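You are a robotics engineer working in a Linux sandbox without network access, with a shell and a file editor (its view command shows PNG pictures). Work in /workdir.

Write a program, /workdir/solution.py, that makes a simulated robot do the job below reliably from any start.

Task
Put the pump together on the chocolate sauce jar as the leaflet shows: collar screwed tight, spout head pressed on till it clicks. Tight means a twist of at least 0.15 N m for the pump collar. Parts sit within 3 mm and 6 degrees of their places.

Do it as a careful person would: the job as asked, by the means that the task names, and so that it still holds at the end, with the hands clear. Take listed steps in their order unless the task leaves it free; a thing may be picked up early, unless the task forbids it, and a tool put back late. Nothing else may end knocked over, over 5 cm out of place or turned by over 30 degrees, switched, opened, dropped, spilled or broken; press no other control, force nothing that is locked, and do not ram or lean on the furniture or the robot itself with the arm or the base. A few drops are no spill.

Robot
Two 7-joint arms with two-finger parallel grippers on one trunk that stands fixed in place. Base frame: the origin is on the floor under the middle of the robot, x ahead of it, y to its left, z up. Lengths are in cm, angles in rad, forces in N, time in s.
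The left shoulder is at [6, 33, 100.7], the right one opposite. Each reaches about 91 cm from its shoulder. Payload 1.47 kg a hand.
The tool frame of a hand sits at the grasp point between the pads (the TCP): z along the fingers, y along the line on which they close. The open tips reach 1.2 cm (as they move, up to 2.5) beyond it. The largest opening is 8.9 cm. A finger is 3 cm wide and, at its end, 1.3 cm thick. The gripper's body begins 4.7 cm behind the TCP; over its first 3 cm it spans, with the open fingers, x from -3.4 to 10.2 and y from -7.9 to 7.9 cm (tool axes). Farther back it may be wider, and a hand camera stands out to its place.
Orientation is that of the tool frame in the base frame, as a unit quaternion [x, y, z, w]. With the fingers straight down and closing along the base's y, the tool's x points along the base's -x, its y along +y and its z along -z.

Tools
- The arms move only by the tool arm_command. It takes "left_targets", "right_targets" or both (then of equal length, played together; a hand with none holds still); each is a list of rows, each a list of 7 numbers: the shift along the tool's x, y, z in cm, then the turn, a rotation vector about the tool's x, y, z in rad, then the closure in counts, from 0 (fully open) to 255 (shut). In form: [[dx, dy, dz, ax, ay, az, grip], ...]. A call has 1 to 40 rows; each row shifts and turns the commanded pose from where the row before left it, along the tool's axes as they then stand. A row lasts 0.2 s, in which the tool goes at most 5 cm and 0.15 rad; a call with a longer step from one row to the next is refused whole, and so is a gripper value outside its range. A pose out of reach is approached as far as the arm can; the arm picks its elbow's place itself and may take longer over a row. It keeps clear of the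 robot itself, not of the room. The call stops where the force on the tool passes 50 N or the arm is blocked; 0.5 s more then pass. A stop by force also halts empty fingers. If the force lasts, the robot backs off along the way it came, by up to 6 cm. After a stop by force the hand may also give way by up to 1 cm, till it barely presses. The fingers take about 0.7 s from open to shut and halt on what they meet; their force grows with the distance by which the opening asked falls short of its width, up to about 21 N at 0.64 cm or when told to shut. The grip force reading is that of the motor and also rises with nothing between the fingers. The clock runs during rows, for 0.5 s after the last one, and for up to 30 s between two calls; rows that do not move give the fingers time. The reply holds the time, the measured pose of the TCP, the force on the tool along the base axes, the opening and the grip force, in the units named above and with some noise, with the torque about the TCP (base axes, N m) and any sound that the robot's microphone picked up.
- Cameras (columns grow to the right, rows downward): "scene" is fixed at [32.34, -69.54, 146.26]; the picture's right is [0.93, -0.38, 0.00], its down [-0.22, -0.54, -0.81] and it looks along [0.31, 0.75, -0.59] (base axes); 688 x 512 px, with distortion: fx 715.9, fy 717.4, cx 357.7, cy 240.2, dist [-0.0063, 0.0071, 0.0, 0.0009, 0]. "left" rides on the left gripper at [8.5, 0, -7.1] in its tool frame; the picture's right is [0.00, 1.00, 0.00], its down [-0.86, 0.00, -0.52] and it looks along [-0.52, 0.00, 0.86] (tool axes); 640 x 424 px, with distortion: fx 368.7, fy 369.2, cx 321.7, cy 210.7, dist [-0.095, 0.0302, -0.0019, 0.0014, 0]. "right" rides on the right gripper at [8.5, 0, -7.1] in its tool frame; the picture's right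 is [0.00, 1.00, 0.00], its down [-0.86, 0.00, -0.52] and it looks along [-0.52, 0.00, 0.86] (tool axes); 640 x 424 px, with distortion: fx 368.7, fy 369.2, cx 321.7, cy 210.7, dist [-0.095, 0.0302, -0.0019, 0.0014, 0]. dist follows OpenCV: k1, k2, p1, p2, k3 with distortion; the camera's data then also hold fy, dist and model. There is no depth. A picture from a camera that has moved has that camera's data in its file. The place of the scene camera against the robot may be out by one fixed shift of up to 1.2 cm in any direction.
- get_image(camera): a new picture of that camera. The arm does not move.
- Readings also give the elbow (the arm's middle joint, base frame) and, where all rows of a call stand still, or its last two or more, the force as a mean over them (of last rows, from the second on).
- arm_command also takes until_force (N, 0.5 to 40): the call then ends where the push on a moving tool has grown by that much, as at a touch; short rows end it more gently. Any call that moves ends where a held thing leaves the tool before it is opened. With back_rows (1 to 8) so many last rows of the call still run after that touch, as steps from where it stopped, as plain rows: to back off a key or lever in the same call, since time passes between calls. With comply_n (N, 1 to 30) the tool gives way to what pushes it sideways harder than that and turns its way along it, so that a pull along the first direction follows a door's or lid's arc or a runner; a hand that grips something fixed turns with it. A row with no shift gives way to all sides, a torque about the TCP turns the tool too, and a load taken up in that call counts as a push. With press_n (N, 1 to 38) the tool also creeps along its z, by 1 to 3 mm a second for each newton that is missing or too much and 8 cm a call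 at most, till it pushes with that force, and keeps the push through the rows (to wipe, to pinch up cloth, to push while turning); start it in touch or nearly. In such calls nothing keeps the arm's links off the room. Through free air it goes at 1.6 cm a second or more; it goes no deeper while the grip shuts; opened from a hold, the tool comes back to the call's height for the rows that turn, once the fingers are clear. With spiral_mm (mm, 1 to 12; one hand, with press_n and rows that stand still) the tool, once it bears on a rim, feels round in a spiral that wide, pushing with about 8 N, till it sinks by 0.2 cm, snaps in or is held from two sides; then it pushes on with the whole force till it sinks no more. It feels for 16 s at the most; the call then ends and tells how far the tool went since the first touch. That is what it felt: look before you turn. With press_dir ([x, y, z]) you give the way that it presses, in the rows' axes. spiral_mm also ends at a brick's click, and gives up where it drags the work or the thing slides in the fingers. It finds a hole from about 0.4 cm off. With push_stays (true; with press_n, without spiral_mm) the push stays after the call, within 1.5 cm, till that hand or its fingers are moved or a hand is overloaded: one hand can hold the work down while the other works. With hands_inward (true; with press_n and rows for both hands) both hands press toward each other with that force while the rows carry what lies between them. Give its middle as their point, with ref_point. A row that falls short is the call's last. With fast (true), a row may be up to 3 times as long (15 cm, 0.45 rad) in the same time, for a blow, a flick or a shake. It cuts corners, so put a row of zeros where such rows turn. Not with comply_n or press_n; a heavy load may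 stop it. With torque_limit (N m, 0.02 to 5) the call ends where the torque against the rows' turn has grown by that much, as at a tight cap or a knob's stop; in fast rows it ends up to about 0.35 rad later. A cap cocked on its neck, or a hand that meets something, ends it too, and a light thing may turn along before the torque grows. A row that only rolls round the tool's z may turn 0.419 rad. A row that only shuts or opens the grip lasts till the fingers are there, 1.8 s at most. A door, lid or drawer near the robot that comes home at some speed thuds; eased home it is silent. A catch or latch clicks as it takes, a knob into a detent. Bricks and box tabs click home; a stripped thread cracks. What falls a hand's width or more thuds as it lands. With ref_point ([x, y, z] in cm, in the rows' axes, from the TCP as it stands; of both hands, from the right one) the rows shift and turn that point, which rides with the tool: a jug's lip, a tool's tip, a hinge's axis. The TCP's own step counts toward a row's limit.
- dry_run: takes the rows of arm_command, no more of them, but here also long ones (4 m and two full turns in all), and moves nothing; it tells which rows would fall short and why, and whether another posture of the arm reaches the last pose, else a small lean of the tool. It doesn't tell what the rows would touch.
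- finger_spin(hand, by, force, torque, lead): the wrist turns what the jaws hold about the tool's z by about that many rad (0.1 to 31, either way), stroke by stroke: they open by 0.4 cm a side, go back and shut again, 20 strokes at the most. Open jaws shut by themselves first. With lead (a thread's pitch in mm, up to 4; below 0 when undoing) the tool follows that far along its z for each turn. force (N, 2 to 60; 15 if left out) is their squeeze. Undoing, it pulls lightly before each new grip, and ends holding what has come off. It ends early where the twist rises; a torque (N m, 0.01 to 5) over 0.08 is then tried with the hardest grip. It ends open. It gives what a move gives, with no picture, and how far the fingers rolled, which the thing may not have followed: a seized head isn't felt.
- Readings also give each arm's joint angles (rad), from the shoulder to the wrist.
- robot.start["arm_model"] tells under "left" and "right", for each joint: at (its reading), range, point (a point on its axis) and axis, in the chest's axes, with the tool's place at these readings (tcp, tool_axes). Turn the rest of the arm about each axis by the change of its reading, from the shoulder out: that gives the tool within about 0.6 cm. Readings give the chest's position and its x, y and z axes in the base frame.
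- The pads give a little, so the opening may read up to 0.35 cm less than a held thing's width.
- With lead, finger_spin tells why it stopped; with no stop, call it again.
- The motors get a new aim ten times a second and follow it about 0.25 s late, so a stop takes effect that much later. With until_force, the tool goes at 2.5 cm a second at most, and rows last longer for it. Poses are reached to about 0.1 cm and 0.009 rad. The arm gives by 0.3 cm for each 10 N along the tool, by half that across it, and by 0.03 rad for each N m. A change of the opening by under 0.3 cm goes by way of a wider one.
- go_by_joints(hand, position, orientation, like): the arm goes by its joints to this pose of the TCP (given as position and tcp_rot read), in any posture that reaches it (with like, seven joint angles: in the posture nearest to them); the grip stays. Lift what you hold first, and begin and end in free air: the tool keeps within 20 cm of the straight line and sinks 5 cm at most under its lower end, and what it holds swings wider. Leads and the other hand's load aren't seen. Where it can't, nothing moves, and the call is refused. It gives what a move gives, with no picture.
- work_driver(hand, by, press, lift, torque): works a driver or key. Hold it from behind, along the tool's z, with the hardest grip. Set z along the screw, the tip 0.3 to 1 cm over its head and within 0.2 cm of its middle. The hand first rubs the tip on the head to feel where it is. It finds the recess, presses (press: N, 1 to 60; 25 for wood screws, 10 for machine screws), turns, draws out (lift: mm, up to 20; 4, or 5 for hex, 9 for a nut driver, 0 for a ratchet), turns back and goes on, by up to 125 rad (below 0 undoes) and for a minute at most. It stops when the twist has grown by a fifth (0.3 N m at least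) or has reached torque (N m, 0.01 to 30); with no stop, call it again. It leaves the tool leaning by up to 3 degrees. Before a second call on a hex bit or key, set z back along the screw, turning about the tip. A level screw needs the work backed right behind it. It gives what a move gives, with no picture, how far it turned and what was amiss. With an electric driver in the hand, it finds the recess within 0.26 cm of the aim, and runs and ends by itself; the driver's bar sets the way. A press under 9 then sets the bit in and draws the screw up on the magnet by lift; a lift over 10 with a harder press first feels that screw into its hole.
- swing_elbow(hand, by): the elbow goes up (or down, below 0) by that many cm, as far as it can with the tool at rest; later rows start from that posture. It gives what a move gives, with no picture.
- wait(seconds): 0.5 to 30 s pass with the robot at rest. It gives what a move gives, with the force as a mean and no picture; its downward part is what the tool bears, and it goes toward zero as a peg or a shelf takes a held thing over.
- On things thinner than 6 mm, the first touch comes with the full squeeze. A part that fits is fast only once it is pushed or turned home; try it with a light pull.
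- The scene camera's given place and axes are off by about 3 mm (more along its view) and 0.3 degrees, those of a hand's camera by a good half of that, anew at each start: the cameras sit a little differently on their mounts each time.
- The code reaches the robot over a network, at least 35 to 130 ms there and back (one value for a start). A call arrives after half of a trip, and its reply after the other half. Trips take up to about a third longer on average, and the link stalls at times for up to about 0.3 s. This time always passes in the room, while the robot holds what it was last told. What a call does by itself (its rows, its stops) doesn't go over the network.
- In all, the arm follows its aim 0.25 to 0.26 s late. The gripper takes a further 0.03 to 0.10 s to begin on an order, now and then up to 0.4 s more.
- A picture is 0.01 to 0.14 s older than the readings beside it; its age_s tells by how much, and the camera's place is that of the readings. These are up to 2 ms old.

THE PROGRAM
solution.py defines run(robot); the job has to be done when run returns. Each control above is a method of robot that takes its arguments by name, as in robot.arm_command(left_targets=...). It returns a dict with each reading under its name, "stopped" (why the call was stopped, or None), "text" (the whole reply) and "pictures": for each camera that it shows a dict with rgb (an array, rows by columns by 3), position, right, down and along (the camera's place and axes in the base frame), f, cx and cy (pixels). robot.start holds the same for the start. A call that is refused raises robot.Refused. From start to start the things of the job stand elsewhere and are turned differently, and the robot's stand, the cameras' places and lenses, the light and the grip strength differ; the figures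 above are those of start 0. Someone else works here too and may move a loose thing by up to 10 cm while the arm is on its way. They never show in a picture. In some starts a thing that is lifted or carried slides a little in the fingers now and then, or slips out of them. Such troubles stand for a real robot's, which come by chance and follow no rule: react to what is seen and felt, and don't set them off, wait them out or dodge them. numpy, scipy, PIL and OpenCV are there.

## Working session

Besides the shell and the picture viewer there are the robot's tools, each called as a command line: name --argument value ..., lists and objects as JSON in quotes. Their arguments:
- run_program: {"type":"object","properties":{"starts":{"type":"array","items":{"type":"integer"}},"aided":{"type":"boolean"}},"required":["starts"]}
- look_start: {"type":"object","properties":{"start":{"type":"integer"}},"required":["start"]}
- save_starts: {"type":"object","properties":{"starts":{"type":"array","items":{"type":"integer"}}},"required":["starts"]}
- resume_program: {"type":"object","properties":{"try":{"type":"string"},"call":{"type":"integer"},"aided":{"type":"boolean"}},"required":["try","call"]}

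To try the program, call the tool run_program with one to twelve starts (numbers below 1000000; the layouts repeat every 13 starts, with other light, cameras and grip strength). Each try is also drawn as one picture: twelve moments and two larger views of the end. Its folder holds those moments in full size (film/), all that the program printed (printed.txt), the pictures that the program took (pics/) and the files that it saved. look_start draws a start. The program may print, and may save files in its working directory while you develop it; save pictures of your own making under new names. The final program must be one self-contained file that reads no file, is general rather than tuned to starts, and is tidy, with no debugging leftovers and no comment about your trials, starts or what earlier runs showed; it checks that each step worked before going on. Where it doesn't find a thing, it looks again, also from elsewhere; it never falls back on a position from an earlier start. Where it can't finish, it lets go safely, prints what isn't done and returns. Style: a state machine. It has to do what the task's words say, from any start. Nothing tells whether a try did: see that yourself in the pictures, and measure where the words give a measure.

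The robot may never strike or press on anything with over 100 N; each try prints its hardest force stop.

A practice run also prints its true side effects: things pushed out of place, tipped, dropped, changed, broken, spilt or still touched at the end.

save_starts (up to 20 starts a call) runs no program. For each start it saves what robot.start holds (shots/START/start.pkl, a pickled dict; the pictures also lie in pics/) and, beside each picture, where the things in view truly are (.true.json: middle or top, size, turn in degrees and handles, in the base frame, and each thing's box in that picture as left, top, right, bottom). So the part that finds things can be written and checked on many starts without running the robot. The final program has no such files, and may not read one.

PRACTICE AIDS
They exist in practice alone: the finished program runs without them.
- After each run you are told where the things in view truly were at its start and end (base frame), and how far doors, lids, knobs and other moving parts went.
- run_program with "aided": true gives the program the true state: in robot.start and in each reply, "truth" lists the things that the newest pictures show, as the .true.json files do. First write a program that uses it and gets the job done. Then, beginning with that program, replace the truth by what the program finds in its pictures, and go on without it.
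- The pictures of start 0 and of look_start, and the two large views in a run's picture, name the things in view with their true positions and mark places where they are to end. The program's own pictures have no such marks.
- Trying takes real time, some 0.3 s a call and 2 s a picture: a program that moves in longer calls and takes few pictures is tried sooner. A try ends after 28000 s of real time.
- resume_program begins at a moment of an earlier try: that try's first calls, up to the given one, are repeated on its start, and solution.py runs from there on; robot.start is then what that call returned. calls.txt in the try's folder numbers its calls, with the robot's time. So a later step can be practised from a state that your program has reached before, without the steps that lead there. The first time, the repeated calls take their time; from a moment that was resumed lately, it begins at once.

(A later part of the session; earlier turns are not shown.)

```bash
cd /workdir && cat src/e_job.py
```

```text
# ---------------------------------------------------------------------------
# The job
# ---------------------------------------------------------------------------

SURVEY_SPOTS = ((-16, 19, 0), (-6, 14, -15), (-20, 33, -25))  # left hand's x and y from the jar, and azimuth
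FEELING_PATTERN = ((0, 0), (0.22, 0), (-0.22, 0), (0, 0.22), (0, -0.22))
LOOK_HEIGHT = 7.0
TOUCH_FORCE = 4
HOLD_DOWN_FORCE = 14  # keeps the loose jar from turning along with the collar
CLICK_FORCE = 18
TIGHT_TORQUE = 0.22
SPOUT_TOLERANCE = 1.5
LEAN_TOLERANCE = 0.2
TURNING_TILT = 44
AWKWARD_COST = 7.5
MOST_VISITS = 14


class State(enum.Enum):
    SURVEY = "find the jar and the parts"
    CALIBRATE = "calibrate the cameras on the jar"
    PICK = "take it"
    MAKE_ROOM = "make room to take it"
    CARRY = "carry it to the jar"
    ALIGN = "line it up"
    INSERT = "set it in"
    PRESS = "press it on till it clicks"
    CHECK = "see it in its place"
    SCREW = "screw it tight"
    AIM = "turn the spout to the label"
    PUT_DOWN = "put it down to take it anew"
    BACK_OFF = "move freely"
    DONE = "finish"


class Stuck(Exception):
    """The job cannot go on."""


class Job:
    """The state machine. Each state is a method that returns the next state."""

    def __init__(self, robot):
        readings = dict(robot.start)
        self.arms = [Arm(robot, hand, readings) for hand in HANDS]
        self.arms[0].other, self.arms[1].other = self.arms[::-1]
        self.arm = self.arms[0]  # the arm at work
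        self.bench = Bench()
        self.visits = Counter()
        self.failures = []  # tool poses of grasps that came to nothing
        self.calibrated = self.tight = False
        self.turn = self.mouth = None  # how the held part is turned over the pump, and where it is to enter

    def run(self):
        state = State.SURVEY
        try:
            while state is not State.DONE:
                state = self.step(state)
        except Exception as reason:  # whatever ends the job, the hands still let go safely
            missing = ", ".join(part.name for part in PARTS[len(self.bench.fitted):])
            print(f"Not fitted: {missing}. {reason}")
        for action in (self.put_down, *(partial(self.park, arm) for arm in self.arms)):
            try:
                action()
            except (Dropped, Blocked):
                self.back_off()

    def step(self, state):
        self.visits[state, self.bench.part] += 1
        if self.tries(state) > MOST_VISITS:
            raise Stuck(f"At the {self.bench.part.name}, could not {state.value}.")
        try:
            return getattr(self, state.name.lower())()
        except (Dropped, Blocked):
            return State.BACK_OFF

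    def tries(self, state):
        return self.visits[state, self.bench.part]

    # -- moving and looking ------------------------------------------------

    @property
    def middle(self):
        """The jar's foot; until the jar is found, a point at table height in front of the robot."""
        return self.bench.jar.p if self.bench.jar else self.arm.model.shoulder * [1, 0, 1] + [66, 0, -26]

    def go(self, arm, *poses):
        unknown = Obstacles(self.middle[2] + 12, self.middle[0] + 18, [])
        return arm.travel(list(poses), self.bench.obstacles() if self.bench.jar else unknown)

    def park(self, arm):
        pose = Pose([42, arm.side * 42, self.middle[2] + 32], tool_axes(0, 30))
        if not arm.pose.is_near(pose, 2, 10):
            self.go(arm, pose)

    def view_of_pump(self, arm, azimuth, tilt, height, distance):
        """A picture centred on the pump's axis at that height, or None if the arm cannot get there."""
        R = tool_axes(azimuth, tilt)
        if not self.go(arm, Pose(self.middle + UP * height - R @ (CAMERA_PLACE + CAMERA_LOOK * distance), R)):
            return None
        arm.grip(FULL_OPENING)
        return arm.look()

    def inspect(self, tilt, height, outward, attempt):
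        """A picture that shows the jar, from another side with each attempt, or None."""
        sides = [(arm, turn) for turn in (outward, outward + 20, -20) for arm in (self.arm, self.arm.other)]
        for arm, turn in sides[(attempt - 1) % len(sides):]:
            self.park(arm.other)
            view = self.view_of_pump(arm, facing(arm, self.bench) - arm.side * turn, tilt, height, 24)
            if view and self.bench.see_jar([view]):
                return view
        return None

    def views_from_above(self, x, y, azimuth):
        views, waiting = [], [arm for arm in self.arms if not arm.load]
        for arm in waiting * 2:
            pose = Pose(self.middle + [x, arm.side * y, 31], tool_axes(arm.side * azimuth, 40))
            if arm in waiting and self.go(arm, pose):
                waiting.remove(arm)
                arm.grip(FULL_OPENING)
                views.append(arm.look())
            elif arm in waiting:
                self.park(arm.other)
        return views

    def holding(self, height, place):
        """The tool pose that holds the part upright over that place, that high above the jar's foot."""
        return Pose([*place[:2], self.bench.floor + height], yaw(self.turn)) @ self.arm.load.held.inverse()

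    @property
    def held_height(self):
        return (self.arm.pose @ self.arm.load.held).p[2] - self.bench.floor

    # -- states ------------------------------------------------------------

    def survey(self):
        """Look over the board, from one spot after another until everything is found."""
        bench, views, seen = self.bench, [], False
        if self.arm.load:
            self.park(self.arm)
        else:
            bench.in_the_way = None
        loose = [part for part in (BARREL, COLLAR, HEAD, PLUNGER, SPRING)
                 if part not in bench.fitted and not (self.arm.load and part is bench.part)]
        for spot in np.roll(SURVEY_SPOTS, 1 - self.tries(State.SURVEY), 0):
            views += self.views_from_above(*spot)
            bench.jar = bench.jar or find_jar(views)
            seen = bench.jar and bench.see_jar(views)
            if seen:
                bench.see_label(views)
                loose = [part for part in loose if not bench.see_loose(part, views)]
                if not loose:
                    break
        if not seen:
            return State.SURVEY
        bench.see_stands(views)
        if not self.calibrated:
            return State.CALIBRATE
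        return State.CARRY if self.arm.load else State.CHECK if bench.part in loose else State.PICK

    def calibrate(self):
        bench, fits = self.bench, []
        for arm in self.arms[::-1]:
            self.park(arm.other)
            views = [self.view_of_pump(arm, facing(arm, bench) + turn, tilt, NECK_TOP, 21)
                     for turn, tilt in ((-35, 45), (35, 45), (0, 75))]
            good = [one for view in views if view
                    if (one := fit(JAR, bench.jar, [view], shifts(0.5, *LEVEL, UP))).good]
            if len(good) < 2:
                return State.SURVEY
            fits += good
        floor = bench.floor
        bench.jar = calibrate(bench.jar, fits, self.arms)
        bench.places = {part: pose.raised(bench.floor - floor) for part, pose in bench.places.items()}
        self.calibrated = True
        return State.PICK

    def pick(self):
        bench, part = self.bench, self.bench.part
        if part not in bench.places:
            return State.SURVEY
        expected, grasps = bench.places[part], best_grasps(self.arms, bench, self.failures)
        if not grasps or grasps[0].cost > AWKWARD_COST + 1.5 * self.tries(State.MAKE_ROOM):
            return State.MAKE_ROOM
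        for grasp in grasps[:8]:
            tool = grasp.tool(expected)
            self.park(grasp.arm.other)
            grasp.arm.grip(grasp.opening)
            if self.go(grasp.arm, tool.lifted(LOOK_HEIGHT), tool):
                break
            self.failures.append(tool)
        else:
            return State.SURVEY
        arm = self.arm = grasp.arm
        if not bench.see_loose(part, [arm.look()]):
            self.failures.append(tool)
            return State.SURVEY
        pose = bench.places[part]
        if not pose.is_near(expected, 1.2, 12):
            return State.PICK

        tool = grasp.tool(pose)
        arm.reach(tool.lifted(LOOK_HEIGHT - 1))
        if not arm.move(tool, step=1.0, until_force=TOUCH_FORCE + 1)["stopped"]:
            arm.settle(tool, 0.2)
        if arm.pose.is_near(tool, 0.4, 3):
            arm.grip(0)
        if arm.closure < 255 or not arm.grips(grasp.width):
            self.failures.append(tool)
            arm.grip(grasp.opening)
            arm.reach(tool.lifted(LOOK_HEIGHT))
            return State.SURVEY
        held = part.right_way_up(arm.pose.inverse() @ bench.places.pop(part))
        held = held.turned(rotation(np.cross(held.axis, held.axis * [1, 0, 1])), np.zeros(3))
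        arm.load = Load(part, Pose(held.p * [1, 0, 1], held.R), arm.opening, unit(tool.R[2] * [1, 0, 1]))
        arm.move(arm.aim.lifted(4.5), step=1.0)
        return State.CARRY

    def make_room(self):
        """Shove a part that is hard to take to a better spot; failing that, take its nearest neighbour away."""
        bench = self.bench
        for arm, start, end in best_nudges(self.arms, bench)[:10]:
            self.park(arm.other)
            arm.grip(0)
            if self.go(arm, start.raised(LOOK_HEIGHT), start, end):
                arm.move(start, end, step=0.6, until_force=TOUCH_FORCE + 1)
                arm.move(arm.aim.shifted(unit(start.p - end.p) * 0.7), arm.aim.raised(LOOK_HEIGHT))
                return State.SURVEY
        distances = {part: np.linalg.norm(pose.p - bench.places[bench.part].p) for part, pose in bench.places.items()}
        neighbours = [part for part in distances if 0 < distances[part] < 15]
        bench.in_the_way = min(neighbours, key=distances.get, default=None)
        return State.PICK if bench.in_the_way else State.SURVEY

    def carry(self):
        """Bring the part to a spot from which its hand's camera sees the pump."""
        arm, bench, entry = self.arm, self.bench, self.bench.part.entry
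        if bench.in_the_way or not (arm.grips(arm.load.width) and can_fit(bench, [arm.load.held], arm.load.width)[0]):
            return State.PUT_DOWN
        jar = bench.jar.p
        for _, self.turn in placements(arm, bench, arm.load.held):
            over = self.holding(entry + 2.5, jar)
            aside = over.shifted(yaw(over.azimuth) @ [-5.5, 3.5 * arm.side, 1.5])
            if self.go(arm, aside, over, self.holding(min(entry - 4, bench.part.release), jar)):
                return State.ALIGN
            self.park(arm.other)
        return State.PUT_DOWN

    def align(self):
        """Measure the pump's mouth and the held part with both cameras, a quarter turn apart."""
        arm, bench, part = self.arm, self.bench, self.bench.part
        aside = arm.look()
        bench.see_jar([aside])
        jar = bench.jar.p
        over = self.holding(part.entry + 1.2, jar)
        if np.linalg.norm(over.p - arm.pose.p) > 10:
            return State.CARRY
        if arm.move(over.raised(1.3), over, step=1.0, still=1, until_force=TOUCH_FORCE + 1)["stopped"]:
            arm.move(arm.aim.raised(2.5), still=1)
        across = []
        for turn in (90, 70, 50, 110):
            if view := self.view_of_pump(arm.other, over.azimuth + arm.side * turn, 88, part.entry, 25):
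                across.append(view)
                break
        if not bench.see_jar([aside, *across]):
            return State.SURVEY
        if np.linalg.norm(bench.jar.p - jar) > 1.0:
            return State.CARRY
        before, held = arm.load.held, bench.see_in_hand(arm, [arm.look(), *across])
        arm.load.held = held or before
        if not (held and held.is_near(before, 1.0, 8) and arm.grips(arm.load.width)):
            arm.move(arm.aim.raised(3.0))
            return State.CARRY if held else State.PUT_DOWN
        self.mouth = bench.see_rod_tip([aside, *across]) if PLUNGER in bench.fitted else bench.jar.p
        return State.INSERT

    def lower(self, place, start, enough, goal):
        """Lower the part from start to goal, feeling round the place if it stops before it is low enough."""
        arm = self.arm
        for offset in FEELING_PATTERN:
            spot = place + yaw(arm.aim.azimuth) @ [*offset, 0]
            arm.reach(self.holding(start, spot), 0.12)
            arm.move(self.holding(goal, spot), step=0.3, until_force=TOUCH_FORCE)
            if self.held_height < enough:
                return True
            arm.move(arm.aim.raised(start - self.held_height), step=0.8)
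        return False

    def lowest_height(self):
        """How far the held part can be lowered into the pump before the hand or the arm would touch anything."""
        arm, bench = self.arm, self.bench
        heights = np.arange(bench.part.entry, bench.part.seat - 0.4, -0.1)
        tools = [self.holding(height, bench.jar.p) for height in heights]
        links = arm.model.link_spheres(arm.model.follow(arm.q[None], tools)[0][:, 0])
        gaps = bench.obstacles().gap(np.concatenate([placed(hand_spheres(arm.opening), *stacked(tools)), links], 1))
        return heights[np.minimum.accumulate(gaps) > 0.35].min(initial=bench.part.release)

    def insert(self):
        arm, bench, part = self.arm, self.bench, self.bench.part
        start, jar = part.entry + 0.7, bench.jar.p
        if part is HEAD:
            if self.lower(self.mouth, start, part.entry - 0.3, part.seat):
                return State.PRESS
        elif part is COLLAR:
            if (self.lower(self.mouth, start, part.entry - 3.4, part.entry - 4)
                    and self.lower(jar, FLANGE_TOP + 0.6, NECK_TOP, part.seat)):
                return self.leave_on_pump()
        else:
            lowest = self.lowest_height()
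            if self.lower(jar, start, min(lowest + 0.8, part.release + 0.2), lowest):
                return self.leave_on_pump()
        return self.withdraw()

    def leave_on_pump(self):
        self.bench.places[self.bench.part] = Pose(self.bench.jar.p + UP * self.bench.part.seat, yaw(self.turn))
        self.arm.let_go()
        return State.CHECK

    def withdraw(self):
        """Lift the part off the pump, to line it up again or, every third time, to take it anew."""
        arm = self.arm
        arm.move(arm.aim.raised(self.bench.part.entry + 2.5 - self.held_height), step=1.0)
        return State.CARRY if self.tries(State.INSERT) % 3 else State.PUT_DOWN

    def press(self):
        arm = self.arm
        reply = arm.move(still=12, press_n=CLICK_FORCE, press_dir=(arm.pose.R.T @ -UP).tolist())
        if "snap" not in reply["text"]:
            before = arm.pose
            if not arm.move(before.raised(3.0), step=0.3, until_force=TOUCH_FORCE)["stopped"]:
                return self.withdraw()
            arm.move(before, step=0.5, until_force=TOUCH_FORCE)
        return self.leave_on_pump()

    def check(self):
        """See whether the part is on the pump, and how well it sits."""
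        bench, part = self.bench, self.bench.part
        tilt, height = (41, SPRING.seat) if part is SPRING else (75, NECK_TOP)
        view = self.inspect(tilt, height, 35 if part is HEAD else 0, self.tries(State.CHECK))
        bench.places.pop(part, None)
        pose = view and (bench.see_spring_in_barrel(view) if part is SPRING else bench.see_on_pump(part, view))
        if not pose:
            return State.SURVEY
        proud = pose.p[2] - bench.floor - part.seat
        if part is COLLAR and proud < THREAD_LENGTH + 0.5 and (proud > 0.3 or not self.tight):
            bench.places[part] = pose
            return State.SCREW
        if proud > 0.4:
            bench.places[part] = pose
            return State.PICK
        if part is HEAD:
            bench.places[part] = pose
            return State.AIM if bench.see_label([view]) else State.CHECK
        bench.fitted.append(part)
        return State.PICK

    def around(self, hold, height, azimuth):
        """The tool pose for a hold on a part that stands on the pump at that height."""
        return Pose(self.bench.jar.p + UP * (height + hold.height), tool_axes(azimuth, TURNING_TILT))

    def approach(self, arm, hold, height, start, end):
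        """Bring the open hand round the part on the pump, able to turn it from start to end."""
        sweep = [self.around(hold, height, azimuth) for azimuth in np.linspace(start, end, 3)]
        self.park(arm.other)
        arm.grip(hold.width + 1.9)
        if not self.go(arm, sweep[0].raised(LOOK_HEIGHT), *sweep):
            return False
        self.arm = arm
        if arm.move(sweep[0], step=1.0, until_force=TOUCH_FORCE + 1)["stopped"]:
            raise Blocked("the fingers met the pump")
        return True

    def close_on(self, hold, tool):
        self.arm.settle(tool, 0.2)
        self.arm.grip(0)
        if not self.arm.grips(hold.width):
            raise Blocked("the part is not between the fingers")

    def screw(self):
        """Turn the collar down by strokes, briskly while the thread runs free, till two in a row meet the torque."""
        bench, hold = self.bench, COLLAR.holds[0]
        height = bench.places[COLLAR].p[2] - bench.floor
        free = THREAD_LENGTH / THREAD_PITCH * 360 - 80 if height > COLLAR.seat + 0.6 else 0
        if not any(self.approach(arm, hold, height, facing(arm, bench) + 45, facing(arm, bench) - 45)
                   for arm in (self.arm, self.arm.other)):
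            return State.CHECK
        arm, start, stops = self.arm, facing(self.arm, bench) + 45, 0
        for stroke in range(26):
            arm.grip(hold.width + 1.9)
            arm.move(arm.aim.raised(1.5), self.around(hold, height + 1.5, start), still=1)
            if stroke % 3 == 0:
                bench.see_jar([arm.look()])
            self.close_on(hold, self.around(hold, height, start))
            press = {"press_n": HOLD_DOWN_FORCE, "press_dir": (arm.pose.R.T @ -UP).tolist()}
            arm.move(still=5, push_stays=True, **press)
            turn, pace = (12, 0.012) if stops else (min(free, 90), 0.1) if free > 15 else (68, 0.03)
            reply = arm.move(arm.aim.turned(yaw(-turn), arm.aim.p), turn=pace, torque_limit=TIGHT_TORQUE, **press)
            stops, free = (stops + 1, 0) if reply["stopped"] else (0, free - turn)
            height = max(COLLAR.seat, height - wrap(start - arm.pose.azimuth) / 360 * THREAD_PITCH)
            self.tight = stops == 2
            if self.tight:
                break
        arm.let_go(LOOK_HEIGHT)
        return State.CHECK

    def aim(self):
        """Set the head right by one stroke, unless it stands straight with its spout to the label's middle."""
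        bench, hold = self.bench, HEAD.holds[0]
        view = self.inspect(38, HEAD.seat, 0, 1)
        pose = view and bench.see_on_pump(HEAD, view)
        if not pose:
            return State.CHECK
        bench.places[HEAD] = pose
        spout, lean = heading(pose.R[:, 0]), (pose.p - bench.jar.p) * [1, 1, 0]
        error = wrap(heading(bench.jar.R[:, 0]) - spout)
        slack = np.interp(self.tries(State.AIM), (1, 5), (1, 2))
        if abs(error) < SPOUT_TOLERANCE * slack and np.linalg.norm(lean) < LEAN_TOLERANCE * slack:
            bench.fitted.append(HEAD)
            return State.DONE
        strokes = [(abs(start + error - end) + (abs(start - ahead) + abs(end - ahead)) / 8 + 6 * (arm is not self.arm),
                    arm, start, end)
                   for arm in self.arms for ahead in [facing(arm, bench)]
                   for start in ahead + np.arange(-60, 61, 5) if not 30 < abs(wrap(start - spout)) < 135
                   for end in [np.clip(start + error, ahead - 60, ahead + 60)] if end != start]
        for _, arm, start, end in sorted(strokes, key=lambda stroke: stroke[0])[:20]:
            if self.approach(arm, hold, HEAD.seat, start, end):
                tip = rotation(np.cross(UP, lean) / (HEAD.seat + HEAD.length - NECK_TOP))
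                self.close_on(hold, self.around(hold, HEAD.seat, start).turned(tip, bench.jar.p + UP * NECK_TOP))
                arm.move(self.around(hold, HEAD.seat, end), turn=0.1, still=1, torque_limit=0.12)
                arm.let_go()
                break
        return State.AIM

    def put_down(self):
        """Set a held part down on a free spot of the board; failing a route, on what is below it."""
        arm = self.arm
        if arm.load:
            self.park(arm.other)
            goal = next((tool for tool in set_downs(arm, self.bench)[:12] if self.go(arm, tool.raised(5.0), tool)),
                        arm.aim.raised(self.bench.floor - arm.aim.p[2]))
            arm.move(goal.raised(-0.2), step=0.5, until_force=TOUCH_FORCE)
            arm.let_go()
        return State.SURVEY

    def back_off(self):
        """After a stop or a drop: open a hand that has no load, and lift the hands clear."""
        for arm in self.arms:
            with suppress(Dropped, Blocked):
                if arm.closure == 255 and not arm.load:
                    arm.grip(arm.opening + 2.0)
                arm.move(arm.aim.raised(np.clip(self.middle[2] + 28 - arm.aim.p[2], 0.5, 6.0)), until_force=15)
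        if self.arm.load:
            return State.CARRY
        return State.CHECK if self.calibrated and not self.bench.in_the_way else State.SURVEY


def run(robot):
    Job(robot).run()
```

```bash
cd /workdir && cat src/a_geometry.py src/c_parts.py && sed -n 1,230p src/b_plan.py
```

```text
"""Put the pump together on the chocolate sauce jar.

The parts go on in the leaflet's order: barrel, spring, plunger, collar, spout head. The hand
cameras find each thing by fitting its shape to the edges in their pictures. A state machine
(Job) takes each part, lines it up over the jar, sets it in by feel and looks whether it sits;
it screws the collar tight, presses the head on and turns the spout to the middle of the label.
A part that has moved, slid or fallen is looked for and taken anew.
"""

import enum
import itertools
from collections import Counter
from contextlib import suppress
from dataclasses import dataclass, field, replace
from functools import partial

import cv2
import numpy as np
from scipy.optimize import least_squares
from scipy.spatial.transform import Rotation

# ---------------------------------------------------------------------------
# Geometry. Lengths are in cm, in the robot's base frame unless stated.
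# ---------------------------------------------------------------------------

UP = np.array([0.0, 0.0, 1.0])
HANDS = ("left", "right")


def unit(v):
    return v / np.linalg.norm(v, axis=-1, keepdims=True)


def rotation(vector):
    return Rotation.from_rotvec(vector).as_matrix()


def rotation_vector(matrix):
    return Rotation.from_matrix(matrix).as_rotvec()


def yaw(degrees):
    return rotation(UP * np.radians(degrees))


def heading(v):
    return np.degrees(np.arctan2(v[1], v[0]))


def wrap(degrees):
    return (degrees + 180.0) % 360.0 - 180.0


def tool_axes(azimuth, tilt):
    """Fingers leaning out from straight down by tilt towards azimuth, closing level.

    The hand camera is on top for a positive tilt and underneath for a negative one.
    """
    return yaw(azimuth) @ rotation([0.0, -np.radians(tilt), 0.0]) @ np.diag([1.0, -1.0, -1.0])


class Pose:
    """A place p and axes R (as columns)."""

    def __init__(self, p, R=None):
        self.p = np.array(p, float)
        self.R = np.eye(3) if R is None else np.array(R, float)

    def __matmul__(self, other):
        return Pose(self.p + self.R @ other.p, self.R @ other.R)

    @property
    def axis(self):
        return self.R[:, 2]

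    @property
    def azimuth(self):
        """For a tool that closes level, the heading to which its fingers lean."""
        return heading(self.R[:, 1]) + 90

    def inverse(self):
        return Pose(-self.R.T @ self.p, self.R.T)

    def apply(self, points):
        return np.asarray(points) @ self.R.T + self.p

    def shifted(self, shift):
        return Pose(self.p + shift, self.R)

    def raised(self, height):
        return self.shifted(UP * height)

    def lifted(self, height):
        """For a tool: moved upwards within the plane of its pads."""
        return self.shifted(unit(UP - self.R[:, 1] * self.R[2, 1]) * height)

    def turned(self, R, about):
        return Pose(about + R @ (self.p - about), R @ self.R)

    def is_near(self, other, distance, degrees):
        return (np.linalg.norm(self.p - other.p) < distance
                and np.linalg.norm(rotation_vector(self.R.T @ other.R)) < np.radians(degrees))

    def towards(self, goal, share):
        return Pose(self.p + (goal.p - self.p) * share, self.R @ rotation(rotation_vector(self.R.T @ goal.R) * share))

    def steps_to(self, goal, step, turn):
        """Even steps to goal, of at most step cm and turn rad each."""
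        angle = np.linalg.norm(rotation_vector(self.R.T @ goal.R))
        count = int(np.ceil(max(np.linalg.norm(goal.p - self.p) / step, angle / turn, 1e-6)))
        return [self.towards(goal, k / count) for k in range(1, count + 1)]


def along_path(start, poses, step=3.0, turn=0.14):
    steps = [start]
    for pose in poses:
        steps += steps[-1].steps_to(pose, step, turn)
    return steps[1:]


# ---------------------------------------------------------------------------
# The things of the job. A thing's frame sits at the middle of its lower end, with z up
# as it is fitted; x points along the spout, or to the middle of the jar's label.
# ---------------------------------------------------------------------------


def turned_profile(*profile):
    """Cones (foot, top, foot radius, top radius) for a profile of (height, radius) pairs."""
    return [(UP * h0, UP * h1, r0, r1) for (h0, r0), (h1, r1) in zip(profile, profile[1:]) if h1 > h0]


@dataclass(frozen=True)
class Hold:
    """A place to hold a part: where the fingers cross its axis, its width there, and a cost."""
    height: float
    width: float
    cost: float = 0.0


@dataclass(eq=False)
class Thing:
    name: str
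    colour: str
    cones: list
    bores: list = field(default_factory=list)  # (height, radius) of the holes in its end faces
    rests: list = field(default_factory=list)  # (tip, roll) in degrees for the ways it can rest on the board
    least_support: float = 0.55  # the share of its outline that must show for it to count as seen
    holds: list = field(default_factory=list)
    tilt: float = 45.0  # the fingers' best tilt for fitting it
    entry: float = 0.0  # height of its origin over the jar's foot where it first meets the pump,
    release: float = 0.0  # below which the hand may let it go,
    seat: float = 0.0  # and once it is fitted

    @property
    def length(self):
        return max(top[2] for _, top, _, _ in self.cones)

    @property
    def middle(self):
        return UP * self.length / 2

    def looks_round(self, pose):
        """Whether turning it about the vertical would change nothing."""
        return abs(pose.axis[2]) > 0.99 and all(top[0] == 0 for _, top, _, _ in self.cones)

    def cones_at(self, pose):
        return [(pose.apply(foot), pose.apply(top), r0, r1) for foot, top, r0, r1 in self.cones]

    def spheres(self, pose):
        return np.array([[*(foot + (top - foot) * s), radius]
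                         for foot, top, radius in cylinders_of({self: pose})
                         for s in np.linspace(0, 1, 2 + int(np.linalg.norm(top - foot) / 2.5))])

    def lowest(self, pose):
        return min(end[2] - radius * np.linalg.norm(unit(top - foot)[:2])
                   for foot, top, r0, r1 in self.cones_at(pose) for end, radius in ((foot, r0), (top, r1)))

    def resting(self, tip, roll):
        """Its pose when rolled about its axis and tipped over towards x, resting on the origin."""
        R = rotation([0.0, np.radians(tip), 0.0]) @ yaw(roll)
        pose = Pose(-R @ self.middle, R)
        return pose.raised(-self.lowest(pose))

    def line_of(self, hold):
        """Points on the stretches of its axis where it is as wide as the hold."""
        return np.concatenate([np.linspace(foot, top, 30) for foot, top, r0, r1 in self.cones
                               if max(abs(2 * r0 - hold.width), abs(2 * r1 - hold.width)) < 0.25])

    def end_for_end(self, pose):
        return pose @ Pose(UP * self.length, np.diag([-1.0, 1.0, -1.0]))

    def right_way_up(self, held):
        """A part's pose in the tool frame; the spring has no top, so either end will do."""
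        return self.end_for_end(held) if self is SPRING and held.axis[0] < held.axis[2] else held


def cones_of(poses, *without):
    return [cone for thing, pose in poses.items() if thing not in without for cone in thing.cones_at(pose)]


def cylinders_of(poses, *without):
    return [(foot, top, max(r0, r1)) for foot, top, r0, r1 in cones_of(poses, *without)]


JAR_RADIUS = 5.58
JAR_SHOULDER = 11.62
LABEL_HEIGHTS = (3.4, 9.0)
LABEL_HALF_ANGLE = 78
NECK_TOP = 13.9
FLANGE_TOP = 14.9
BORE_RADIUS = 1.05
THREAD_PITCH = 0.3
THREAD_LENGTH = 0.9
SPOUT = [(np.array([1.0, 0, 1.75]), np.array([5.0, 0, 1.75]), 0.4, 0.4),
         (np.array([5.0, 0, 1.75]), np.array([6.0, 0, 0.85]), 0.4, 0.4)]
STANDS = ((3.4, 1.67, 0.69), (1.2, 1.55, 1.0), (1.35, 0.5, 0.0))  # height, radius and bore of the board's fittings

JAR = Thing(
    "jar", "any",
    turned_profile((0, JAR_RADIUS), (JAR_SHOULDER, JAR_RADIUS), (12.45, 4.8), (12.45, 1.77), (NECK_TOP, 1.77)))
BARREL = Thing(
    "barrel", "white",
    turned_profile((0, 0.5), (0.3, 0.67), (3.6, 0.67), (4.85, 1.4), (11.2, 1.4), (11.2, 1.8), (12.3, 1.8)),
    bores=[(12.3, 1.32)], rests=[(87, 0), (180, 0)],
    holds=[Hold(9.4, 2.8), Hold(8.6, 2.8, 0.3), Hold(12.0, 3.55, 0.5), Hold(6.0, 2.8, 0.2), Hold(1.8, 1.34, 1.0)],
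    tilt=90, entry=NECK_TOP, release=7.6, seat=2.6)
SPRING = Thing(
    "spring", "metal", turned_profile((0, 0.87), (3.85, 0.87)),
    rests=[(0, 0), (90, 0)], least_support=0.42,
    holds=[Hold(4.4, 1.77), Hold(3.6, 1.77, 0.2), Hold(1.9, 1.77), Hold(0.25, 1.77, 0.2)],
    entry=FLANGE_TOP, release=14.2, seat=7.9)
PLUNGER = Thing(
    "plunger", "red",
    turned_profile((0, 0.8), (0.25, 1.0), (1.25, 1.0), (1.25, 0.575), (8.3, 0.575), (8.5, 0.5)),
    rests=[(0, 0), (93, 0)],
    holds=[Hold(7.6, 1.13), Hold(5.5, 1.13, 0.2), Hold(3.2, 1.13, 0.3), Hold(0.3, 2.0, 0.3)],
    entry=FLANGE_TOP, release=13.0, seat=11.9)
COLLAR = Thing(
    "collar", "dark", turned_profile((0, 2.38), (2.9, 2.3)),
    bores=[(2.9, 0.645), (0, 1.95)], rests=[(0, 0), (90, 0), (180, 0)],
    holds=[Hold(3.25, 4.75), Hold(2.0, 4.75, 0.3), Hold(0.5, 4.75)],
    entry=20.4, release=13.6, seat=12.55)
HEAD = Thing(
    "spout head", "dark",
    turned_profile((0, 1.28), (2.4, 1.28), (2.4, 1.9), (2.85, 1.9), (3.1, 1.62)) + SPOUT,
    bores=[(0, 0.6)], rests=[(0, 0), (75.5, 79.5), (75.5, -79.5), (75.5, 180), (180, 0)],
    holds=[Hold(3.3, 3.75), Hold(3.8, 3.75, 0.3), Hold(2.0, 3.75, 0.3), Hold(0.0, 2.56, 0.3)],
    entry=20.4, release=19.0, seat=19.15)
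PARTS = (BARREL, SPRING, PLUNGER, COLLAR, HEAD)


# ---------------------------------------------------------------------------
# Kinematics and clearance
# ---------------------------------------------------------------------------

FULL_OPENING = 8.89
EASY_POSTURE = np.array([-0.6, 1.05, 1.35, 1.8, -1.6, 0.75, 0.9])
POSTURE_SPREAD = np.array([0.5, 0.3, 0.5, 0.4, 1.6, 0.8, 1.8])
LONGEST_SWING = np.array([0.3, 0.3, 0.3, 0.3, 0.4, 0.3, 0.6])


def tip_reach(opening):
    """How far the finger tips reach beyond the TCP."""
    return float(np.interp(opening, [0.0, 2.2, 4.4, 6.7, 8.9], [2.5, 2.5, 2.35, 1.9, 1.2]))


def hand_spheres(opening):
    """The gripper as spheres (x, y, z, radius) in the tool frame."""
    tip, half = tip_reach(opening), opening / 2
    spheres = [(9.3, 0, -8, 2.4), (6, 0, -11, 1.2), (0, 0, -16, 4.6), (0, 0, -20, 4.2), (0, 0, -24, 4.6)]
    spheres += [(x, 0, -6.1, 1.6) for x in (-0.6, 2.0)]
    for s in (-1, 1):
        spheres += [(x, s * (half + 0.65), tip - z, 0.65)
                    for x in (-0.85, 0.0, 0.85) for z in (0.7, 1.8, 2.9, 4.0)]
        spheres += [(x, s * (half + 0.3), tip - 0.3, 0.3) for x in (-1.25, 1.25)]
        spheres += [(x, s * (half + 1.5), tip - 5.3, 1.3) for x in (-0.4, 0.4)]
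        spheres += [(0, s * 7.2, -5.3, 1.0), (0, s * 7.3, -6.8, 1.1), (0, s * 5.8, -7.8, 1.1)]
        spheres += [(x, s * y, -6.1, 1.6) for x in (-0.6, 2.0) for y in (1.8, 3.6)]
        spheres += [(0.3, s * 1.8, z, 3.5) for z in (-9.5, -12.5)]
        spheres += [(-4.5, s * 0.8, z, 1.6) for z in (-8.8, -10.6)]
    return np.array(spheres, float)


def hand_boxes(opening):
    """The gripper as a camera sees it: boxes (by half sizes) drawn out from one point to another."""
    tip, half = tip_reach(opening), opening / 2
    boxes = [([0.7, 0, -6.5], [0, 0, -13], [3.0, 5.5, 1.6])]
    for s in (-1, 1):
        boxes += [([0, s * (half + 0.4), tip - 0.5], [0, s * (half + 0.4), tip - 3.8], [1.5, 0.4, 0.5]),
                  ([0, s * (half + 1.0), tip - 1.5], [0, s * (half + 1.2), tip - 4.0], [1.1, 0.5, 0.5]),
                  ([0, s * (half + 1.4), tip - 5.0], [0, s * (half + 1.4), tip - 5.5], [1.7, 1.1, 1.0]),
                  ([0, s * (half + 1.6), tip - 5.5], [0, s * 5.0, -6.0], [1.3, 1.2, 1.0])]
    return [tuple(np.array(part, float) for part in box) for box in boxes]


def stacked(poses):
    return np.array([pose.p for pose in poses]), np.array([pose.R for pose in poses])


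def placed(spheres, p, R):
    """Spheres of a moving frame, for many poses (p, R) of that frame."""
    centres = np.einsum("nij,mj->nmi", R, spheres[:, :3]) + p[:, None]
    return np.concatenate([centres, np.broadcast_to(spheres[:, 3:], (*centres.shape[:2], 1))], 2)


class Obstacles:
    """The board as a floor, the far side of the table as a wall, and cylinders."""

    def __init__(self, floor, wall, cylinders):
        self.floor, self.wall = floor, wall
        self.cylinders = cylinders

    def gap_to_things(self, spheres):
        centres, gap = spheres[..., :3], self.wall - spheres[..., 0]
        for foot, top, radius in self.cylinders:
            length = np.linalg.norm(top - foot)
            offset = centres - (foot + top) / 2
            height = offset @ ((top - foot) / length)
            out = np.sqrt(np.maximum((offset ** 2).sum(-1) - height ** 2, 0.0)) - radius
            over = np.abs(height) - length / 2
            gap = np.minimum(gap, np.hypot(np.maximum(out, 0), np.maximum(over, 0))
                             + np.minimum(np.maximum(out, over), 0))
        return (gap - spheres[..., 3]).min(-1)

    def gap_to_floor(self, spheres):
        return (spheres[..., 2] - spheres[..., 3]).min(-1) - self.floor

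    def gap(self, spheres):
        return np.minimum(self.gap_to_things(spheres), self.gap_to_floor(spheres))


class Kinematics:
    """One arm's model. Joint angles q come in batches, one posture to a row."""

    def __init__(self, start, hand):
        model, chest = start["arm_model"][hand], np.array(start["chest position"])
        self.side = 1 if hand == "left" else -1
        self.at = np.array(model["at"])
        self.low, self.high = np.array(model["range"]).T
        self.points = np.array(model["point"]) + chest
        self.axes = unit(np.array(model["axis"]))
        self.cross = np.array([np.cross(np.eye(3), axis) for axis in self.axes])
        self.tool = Pose(np.array(model["tcp"]) + chest, np.array(model["tool_axes"]).T)
        self.shoulder = self.points[0]
        spread = np.random.default_rng(0).normal(size=(48, 7)) * POSTURE_SPREAD
        spread[:6] = 0
        spread[:6, 6] = np.tile([0.0, -2.0, -3.4], 2)
        spread[3:6, 4:6] = 1.6, -1.6
        self.seeds = np.clip(EASY_POSTURE + spread, self.low, self.high)

    def forward(self, q):
        """The TCP's place and axes, and a point on each joint's axis with that axis."""
        R, shift = np.tile(np.eye(3), (len(q), 1, 1)), np.zeros((len(q), 3))
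        points, axes = np.empty((2, len(q), 7, 3))
        angle = (q - self.at)[..., None, None]
        for i, K in enumerate(self.cross):
            points[:, i], axes[:, i] = R @ self.points[i] + shift, R @ self.axes[i]
            R = R @ (np.eye(3) + np.sin(angle[:, i]) * K + (1 - np.cos(angle[:, i])) * (K @ K))
            shift = points[:, i] - R @ self.points[i]
        return R @ self.tool.p + shift, R @ self.tool.R, points, axes

    @staticmethod
    def jacobian(p, points, axes):
        return np.concatenate([np.cross(axes, p[:, None] - points) / 30, axes], 2).transpose(0, 2, 1)

    def solve(self, pose, q, rounds):
        """Least-motion steps from q to the pose, as the arm makes them; also who got there."""
        for _ in range(rounds + 1):
            p, R, points, axes = self.forward(q)
            error = np.c_[(pose.p - p) / 30, rotation_vector(pose.R @ R.transpose(0, 2, 1))]
            J = self.jacobian(p, points, axes)
            JT = J.transpose(0, 2, 1)
            step = (JT @ np.linalg.solve(J @ JT + 5e-4 * np.eye(6), error[..., None]))[..., 0]
            step *= np.minimum(1, 0.4 / (np.abs(step).max(1, keepdims=True) + 1e-9))
            q = np.clip(q + step, self.low, self.high)
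        return q, np.abs(error).max(1) < 3e-3

    def solve_place(self, places, q):
        """The postures nearest to q that put the TCP at these places, however it is turned."""
        for _ in range(12):
            p, _, points, axes = self.forward(q)
            J = self.jacobian(p, points, axes)[:, :3]
            JT = J.transpose(0, 2, 1)
            step = (JT @ np.linalg.solve(J @ JT + 0.02 * np.eye(3), (places - p)[..., None] / 30))[..., 0]
            q = np.clip(q + step, self.low + 0.05, self.high - 0.05)
        return q

    def strain(self, q):
        """0 for an easy posture, more near a joint's end or a singular one, infinite at them."""
        p, _, points, axes = self.forward(q)
        agility = np.linalg.svd(self.jacobian(p, points, axes), compute_uv=False)[:, -1]
        margin = np.minimum(q - self.low, self.high - q).min(1)
        margin = np.minimum(margin, np.minimum(2.95 - q[:, 3], 2.4 - q[:, 5]))
        elbow = points[:, 3] - self.shoulder
        reach = unit(points[:, 5] - self.shoulder)
        outward = unit(np.cross(UP, reach))
        swivel = np.arctan2(self.side * (elbow * outward).sum(1), (elbow * np.cross(reach, outward)).sum(1))
        strain = (np.maximum(0, 1 - agility / 0.22) * 2 + np.maximum(0, 1 - margin / 0.6) * 1.5
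                  + np.maximum(0, np.abs(swivel - 0.8) - 0.4))
        return np.where((agility < 0.045) | (margin < 0.1), np.inf, strain)

    def follow(self, q, poses):
        """The postures along the poses, and the worst strain up to each."""
        postures, strains, worst = [], [], np.zeros(len(q))
        for pose in poses:
            q, there = self.solve(pose, q, 3)
            worst = np.maximum(worst, np.where(there, self.strain(q), np.inf))
            postures.append(q)
            strains.append(worst)
        return np.array(postures), np.array(strains)

    def link_spheres(self, q):
        points = self.forward(q)[2]
        shoulder, elbow, wrist, flange = points[:, 0], points[:, 3], points[:, 5], points[:, 6]
        centres = [shoulder, (shoulder + elbow) / 2, elbow, (2 * elbow + wrist) / 3,
                   (elbow + 2 * wrist) / 3, wrist, flange]
        radii = np.broadcast_to([[8.0], [9.0], [9.5], [9.0], [8.0], [7.5], [4.5]], (len(q), 7, 1))
        return np.concatenate([np.stack(centres, 1), radii], 2)


class Dropped(Exception):
    """What a hand held has left its fingers."""


class Blocked(Exception):
    """A move that should have been free was stopped or refused."""


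@dataclass
class Load:
    part: object
    held: Pose  # the part in the tool frame
    width: float
    way_out: np.ndarray  # the tool's way back off the part, in the tool frame


class Arm:
    """One arm: its readings, its moves, and routes that keep it clear of the table's things."""

    def __init__(self, robot, hand, readings):
        self.robot, self.hand, self.readings = robot, hand, readings
        self.model = Kinematics(robot.start, hand)
        self.side = self.model.side
        self.aim = self.pose
        self.closure = 0
        self.load = None
        self.mount_error = np.zeros(6)
        self.other = None

    def reading(self, name):
        return np.array(self.readings[f"{self.hand}_{name}"], float)

    @property
    def pose(self):
        return Pose(self.reading("position"), Rotation.from_quat(self.reading("tcp_rot")).as_matrix())

    @property
    def q(self):
        return self.reading("joint angles")

    @property
    def opening(self):
        return float(self.reading("width"))

    def grips(self, width):
        return abs(self.opening - width) < 0.45 and self.reading("gripper_force") > 5

    def note(self, reply, aim, may_stop=False):
        """Take in the reply to a move that should have left the tool at aim, and check what became of it."""
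        self.readings.update(reply)
        arrived = aim and not reply["stopped"] and self.pose.is_near(aim, 0.4, 2)
        self.aim = aim if arrived else self.pose
        for arm in (self, self.other):
            if arm.load and (arm.opening < 0.35 or not arm.grips(arm.opening)):
                arm.load = None
                raise Dropped
        if reply["stopped"] and not may_stop:
            raise Blocked(reply["stopped"])

    def move(self, *poses, step=3.0, turn=0.14, still=0, **options):
        """Straight moves through the poses, then still rows. Returns the last reply."""
```

```bash
cd /workdir && sed -n 230,400p src/b_plan.py && cat dev.py && ls runs | tail -40
```

```text
        """Straight moves through the poses, then still rows. Returns the last reply."""
        steps = [self.aim] + along_path(self.aim, poses, step, turn)
        steps += steps[-1:] * still
        changes = [a.inverse() @ b for a, b in zip(steps, steps[1:])]
        rows = [[*change.p.tolist(), *rotation_vector(change.R).tolist(), self.closure] for change in changes]
        for first in range(0, len(rows), 40):
            try:
                reply = self.robot.arm_command(**{f"{self.hand}_targets": rows[first:first + 40]}, **options)
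            except self.robot.Refused as refusal:
                raise Blocked(str(refusal)) from refusal
            self.note(reply, None if "press_n" in options else steps[:first + 41][-1], may_stop=bool(options))
            if reply["stopped"]:
                break
        return reply

    def reach(self, pose, tolerance=0.4):
        """Move to a pose in free air, and make up for what the arm falls short of it."""
        self.move(pose, still=1)
        self.settle(pose, tolerance)

    def settle(self, pose, tolerance):
        for _ in range(3):
            if self.pose.is_near(pose, tolerance, 0.9):
                break
            self.aim = self.pose
            self.move(pose, still=1)

    def grip(self, opening):
        closure = int(np.clip(round(255 * (1 - opening / FULL_OPENING)), 0, 255))
        if closure != self.closure:
            self.closure = closure
            self.move(still=1)

    def let_go(self, back=4.5):
        """Open the fingers and draw them off the way they came, but not downwards."""
        way = np.maximum(self.pose.R @ self.load.way_out, [-1, -1, 0]) if self.load else UP
        self.load = None
        self.grip(self.opening + 2.0)
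        self.reach(self.pose.shifted(way * back))

    def look(self):
        return View(self, self.robot.get_image(camera=self.hand)["pictures"][self.hand])

    def spheres(self, q):
        p, R, _, _ = self.model.forward(q)
        hand = hand_spheres(self.opening)
        if self.load:
            hand = np.r_[hand, self.load.part.spheres(self.load.held)]
        return np.concatenate([placed(hand, p, R), self.model.link_spheres(q)], 1)

    def gap_to_other(self, spheres):
        other = self.other.spheres(self.other.q[None])[0]
        mine, other = spheres[:, spheres[0, :, 3] > 1.05], other[other[:, 3] > 1.05]
        distance = np.linalg.norm(mine[:, :, None, :3] - other[:, :3], axis=-1)
        return (distance - mine[:, :, None, 3] - other[:, 3]).min((1, 2))

    def strains(self, poses):
        """For each pose, the strain of the easiest posture that reaches it."""
        seeds = self.model.seeds[:10]
        many = Pose(*(np.repeat(a, len(seeds), 0) for a in stacked(poses)))
        q, there = self.model.solve(many, np.tile(seeds, (len(poses), 1)), 22)
        return np.where(there, self.model.strain(q), np.inf).reshape(len(poses), -1).min(1)

    def posture_for(self, poses, obstacles):
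        """The best posture in which to begin a run through the poses, and its strain."""
        model = self.model
        q, there = model.solve(poses[-1], np.r_[model.seeds, self.q[None]], 30)
        q = q[there & np.isfinite(model.strain(q))]
        if not len(q):
            return None, np.inf
        postures, strains = model.follow(q, [poses[-1]] + along_path(poses[-1], poses[-2::-1], 4.0))
        links = model.link_spheres(postures.reshape(-1, 7))
        gap = obstacles.gap(links).reshape(len(postures), -1).min(0)
        gap = np.minimum(gap, self.gap_to_other(self.spheres(postures[-1])))
        cost = (strains[-1] + 0.06 * np.abs(postures[-1] - self.q).sum(1)
                + 0.04 * np.abs(postures[-1] - EASY_POSTURE).sum(1) + np.where(gap < 1.0, np.inf, 0))
        best = cost.argmin()
        return (postures[-1, best], strains[-1, best]) if np.isfinite(cost[best]) else (None, np.inf)

    def column(self, pose, q, obstacles):
        """Poses with postures, up from this one in steps, drawn in where the reach ends."""
        column = [(pose, q)]
        inward = unit((self.model.shoulder - pose.p) * [1, 1, 0])
        least = min(1.0, obstacles.gap_to_things(self.spheres(q[None]))[0] - 0.3)
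        while pose.p[2] < obstacles.floor + 34:
            for pull in (0.0, 2.5, 6.0):
                higher = pose.shifted(UP * 4 + inward * pull)
                postures, strains = self.model.follow(q[None], along_path(pose, [higher], 2.0))
                if (strains[-1, 0] < 2.2 or pull > 5 and np.isfinite(strains[-1, 0])) \
                        and obstacles.gap_to_things(self.spheres(postures[:, 0])).min() > least:
                    break
            else:
                break
            pose, q = higher, postures[-1, 0]
            column.append((pose, q))
        return column

    def is_clear(self, q, obstacles):
        spheres = self.spheres(q)
        return obstacles.gap(spheres).min() > 2.0 and self.gap_to_other(spheres).min() > 2.0

    def swing_is_clear(self, q0, q1, obstacles):
        q = np.linspace(q0, q1, 3 + int(np.abs(q1 - q0).max() / 0.1))
        p = self.model.forward(q)[0]
        return (np.linalg.norm(p - np.linspace(p[0], p[-1], len(p)), axis=1).max() < 10
                and p[:, 2].min() > min(p[0, 2], p[-1, 2]) - 3.5 and self.is_clear(q, obstacles))

    def swings_between(self, q0, q1, obstacles):
        """Postures that lead from q0 to q1 by short straight swings of the joints, or None."""
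        ends = self.model.forward(np.array([q0, q1]))[0]
        count = 2 + int(np.abs((q1 - q0) / LONGEST_SWING).max())
        direct = np.linspace(q0, q1, count)
        for chain in (self.model.solve_place(np.linspace(*ends, count), direct), direct):
            if all(self.swing_is_clear(a, b, obstacles) for a, b in zip(chain, chain[1:])):
                return chain[1:]
        return None

    def swing(self, stops, goal):
        """Swing the joints through the postures to the goal, leaving out those that the robot refuses."""
        p, R, _, _ = self.model.forward(stops)
        for q, pose in zip(stops, [*map(Pose, p[:-1], R[:-1]), goal]):
            with suppress(self.robot.Refused):
                reply = self.robot.go_by_joints(hand=self.hand, position=pose.p.tolist(), like=q.tolist(),
                                                orientation=Rotation.from_matrix(pose.R).as_quat().tolist())
                self.note(reply, pose)
        return self.pose.is_near(goal, 2, 6)

    def travel(self, poses, obstacles):
        """Go up, across and down to the first pose, in a posture that suits all the poses."""
        model = self.model
        q, strain = self.posture_for(poses, obstacles)
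        if q is None:
            return False
        outs, ins = self.column(self.aim, self.q, obstacles), self.column(poses[0], q, obstacles)
        by_joints = None
        for height in np.arange(min(self.aim.p[2], poses[0].p[2]), obstacles.floor + 42, 4.0):
            rise, fall = ([c for c in column if c is column[0] or c[0].p[2] < height + 2]
                          for column in (outs, ins))
            up, down = [p for p, _ in rise[1:]], [p for p, _ in fall[::-1]]
            across = along_path(rise[-1][0], down[:1])
            postures, strains = model.follow(rise[-1][1][None], across + along_path(down[0], down[1:] + poses[1:]))
            if strains[-1, 0] < strain + 0.4 and self.is_clear(postures[:len(across), 0], obstacles):
                self.move(*up, *down, still=1)
                return self.pose.is_near(poses[0], 2, 6)
            if by_joints is None:
                stops = self.swings_between(rise[-1][1], fall[-1][1], obstacles)
                by_joints = None if stops is None else (up, stops, down)
            else:
                break
        if by_joints is None:
            return False
        up, stops, down = by_joints
        if up:
            self.move(*up)
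        if not self.swing(stops, down[0]):
            return False
        self.move(*down[1:], still=1)
        return self.pose.is_near(poses[0], 2, 6)


import pickle, time, traceback
np.set_printoptions(precision=2,suppress=True,linewidth=220)
def lean(a,b=UP): return np.degrees(np.arccos(np.clip(unit(a)@unit(b),-1,1)))
class Spy:
    """Development wrapper: logs calls and pictures."""
    def __init__(s,robot):
        s.r=robot; s.start=robot.start; s.Refused=robot.Refused; s.log=[]; s.truth={}; s.state={}; s.n=0; s.tag=''; s.hook=HOOK; s.see(robot.start)
    def see(s,o):
        s.state.update({k:v for k,v in o.items() if k not in('pictures','text','arm_model','truth')})
        for t in o.get('truth') or []: s.truth[t['name']]=t
    def __getattr__(s,name):
        def call(**k):
            if s.hook: s.hook(name,k)
            try: o=getattr(s.r,name)(**k)
            except s.Refused as e: print('   !! refused',name,e); raise
            if name!='dry_run': s.n+=1
            s.see(o)
            extra=[l.split('; the commanded')[0] for l in o['text'].split('\n') if not l.startswith(('left_','right_','chest','clock','left joints allow','right joints allow'))]
            if name=='get_image':
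                p=dict(o['pictures'][k['camera']]); p.update(tag=s.tag,cam=k['camera'],state=dict(s.state),truth=dict(s.truth),seen=[t['name'] for t in o.get('truth') or []],call=s.n,job=snapshot()); s.log.append(p)
                inh=[]
                for h in HANDS:
                    T=Pose(s.state[h+'_position'],Rotation.from_quat(s.state[h+'_tcp_rot']).as_matrix()).inverse()
                    if s.state[h+'_gripper_force']>8: inh+=[(t['name'][-6:],T.apply(t['centre']),t['tilt']) for t in o.get('truth') or [] if t['name'][-3:] not in('ard','jar') and np.linalg.norm(T.apply(t['centre']))<5.5]
                print(f'  #{s.n} pic',len(s.log)-1,k['camera'],s.tag,*(['INHAND',*inh] if inh else []))
            elif name!='dry_run':
                h=k.get('hand') or ('left' if 'left_targets' in k else 'right')
                R=Rotation.from_quat(o[h+'_tcp_rot']).as_matrix(); opt={a:b for a,b in k.items() if a not in('left_targets','right_targets','hand','position','orientation','like','press_dir','push_stays')}
                if name[0]=='g' and np.abs(np.array(o[h+'_joint angles'])-k['like']).max()>.15: extra.append('!! other posture')
                print(f'  #{s.n} t={o["clock"]}',name[:5],h[0],len(k.get(h+'_targets',[])),opt or '',np.array(o[h+'_position']),'az %.1f tilt %.1f'%(heading(R[:,1])+90,lean(R[:,2],-UP)),'F',o[h+'_wrist_force'],'M',o[h+'_moment'],'w',o[h+'_width'],o[h+'_gripper_force'],*(['q',np.array(o[h+'_joint angles'])] if name[0]=='g' else []),*extra)
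            return o
        return call
    def save(s):
        for p in s.log: p['png']=cv2.imencode('.png',p.pop('rgb'))[1]
        pickle.dump({'log':s.log,'start':{k:v for k,v in s.start.items() if k!='pictures'}},open('log.pkl','wb'))
TN={'jar':'chocolate sauce jar','barrel':'pump barrel','spring':'pump spring','plunger':'pump plunger','collar':'pump collar','spout head':'spout head'}
SPY=None; PATH=[]; JOB=None; HOOK=None
def snapshot():
    b=JOB.bench; P=lambda p:p and (p.p,p.R)
    return dict(jar=P(b.jar),fitted=len(b.fitted),places={k.name:P(v) for k,v in b.places.items()},mount={a.hand:a.mount_error for a in JOB.arms},loads={a.hand:(a.load.part.name,P(a.load.held),a.load.width) for a in JOB.arms if a.load})
def versus(thing,pose):
    t=SPY.truth.get(TN[thing.name])
    if not t or pose is None: return ''
    c=pose.apply([2.2 if thing is HEAD else 0,0,2 if thing is SPRING else thing.length/2])
    return 'ERR %s tilt %.0f/%s yaw %.0f/%.0f'%(c-t['centre'],lean(pose.axis),t['tilt'],heading(pose.R[:,0]),wrap(t['yaw']-90))
def watch(cls,name,report):
    f=getattr(cls,name)
    def g(self,*a,**k):
        t=time.process_time(); o=f(self,*a,**k); print('  >',name,*report(self,o,*a),'cpu %.1f'%(time.process_time()-t)); return o
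    setattr(cls,name,g)
watch(Bench,'see_jar',lambda b,o,*a:(o,b.jar.p,versus(JAR,b.jar)))
watch(Bench,'see_label',lambda b,o,*a:(o,'%.1f'%heading(b.jar.R[:,0]),versus(JAR,b.jar)))
watch(Bench,'see_loose',lambda b,o,p,v:(p.name,o,b.places[p].p if o else '',versus(p,b.places.get(p))))
watch(Bench,'see_on_pump',lambda b,o,p,v:(p.name,o and 'proud %.2f'%(o.p[2]-b.floor-p.seat),versus(p,o)))
def streak(b,view):
    outward = circle(UP, np.radians(heading(b.jar.p - view.camera.p) + np.arange(-60, 61, 5)))[0]
    wall = b.jar.p + BORE_RADIUS * outward + (SPRING.seat + np.linspace(2.0, 4.2, 23))[:, None, None] * UP
    return np.percentile(sample(np.abs(view.light - cv2.GaussianBlur(view.light, (0, 0), 1.5)), view.project(wall)), 80)
watch(Bench,'see_spring_in_barrel',lambda b,o,v:(bool(o),'%.3f'%streak(b,v)))
watch(Bench,'see_rod_tip',lambda b,o,*a:(o-b.jar.p,))
watch(Bench,'see_in_hand',lambda b,o,arm,v:('change',(arm.pose@o).p-(arm.pose@arm.load.held).p,versus(arm.load.part,arm.pose@o)) if o else ('None',))
watch(Job,'lower',lambda j,o,*a:(o,'%.2f'%j.held_height,a[1:]))
_bg=best_grasps
def best_grasps(arms,b,f):
    t=time.process_time(); G=_bg(arms,b,f); print('  > grasps',len(G),'cpu %.1f'%(time.process_time()-t))
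    for g in G[:1]:
        T=g.tool(b.places[b.part]); print('  >   %s c%.1f %s t%.0f h%.1f d%.1f w%.1f o%.1f az%.0f lean%.0f side%.0f'%(g.arm.hand[0],g.cost,'FIT' if g.fits else 'put',fitting_tilt(b.part,g.held),g.held.inverse().p[2],np.hypot(*g.held.inverse().p[:2]),g.width,g.opening-g.width,T.azimuth,lean(T.axis,-UP),np.degrees(np.arcsin(T.R[2,1]))))
    return G
_go=Job.go
def go(self,arm,*p):
    o=_go(self,arm,*p)
    if not o: print('   !! no route',arm.hand,p[0].p,'az %.0f'%p[0].azimuth)
    return o
Job.go=go
_step=Job.step
def step(self,state):
    global JOB; JOB=self
    print('STATE',state.name,self.bench.part.name,'call',SPY.n); SPY.tag=state.name.lower(); PATH.append(state.name[:3].lower() if state is not State.PICK else 'PICK'+str(len(self.bench.fitted)))
    try: return _step(self,state)
    except Exception as e:
        if not isinstance(e,Stuck): print(traceback.format_exc()); print('CRASH')
        raise
Job.step=step
real_run=run
def run(robot):
    global SPY
    import io,contextlib
    SPY=spy=Spy(robot); out=io.StringIO()
    try:
        with contextlib.redirect_stdout(out):
            try: real_run(spy)
            except Exception: print(traceback.format_exc()); print('CRASH')
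    finally:
        spy.save(); t=out.getvalue(); open('trace.txt','w').write(t)
        print(' '.join(PATH).replace('car ali ins che','.').replace('car ali ins pre che','.'),*[l[:150] for l in t.split('\n') if l.startswith(('Not fit','CRASH'))])
033_start36
034_start37
034_start38
034_start39
034_start40
034_start41
034_start42
034_start43
034_start44
034_start45
034_start46
034_start47
034_start48
035_start49
035_start50
035_start51
035_start52
035_start53
035_start54
035_start55
035_start56
035_start57
035_start58
035_start59
035_start60
036_start101
036_start102
036_start103
036_start104
036_start105
036_start106
036_start107
036_start108
036_start109
036_start110
036_start111
036_start112
037_start104
038_start104
039_start110
```

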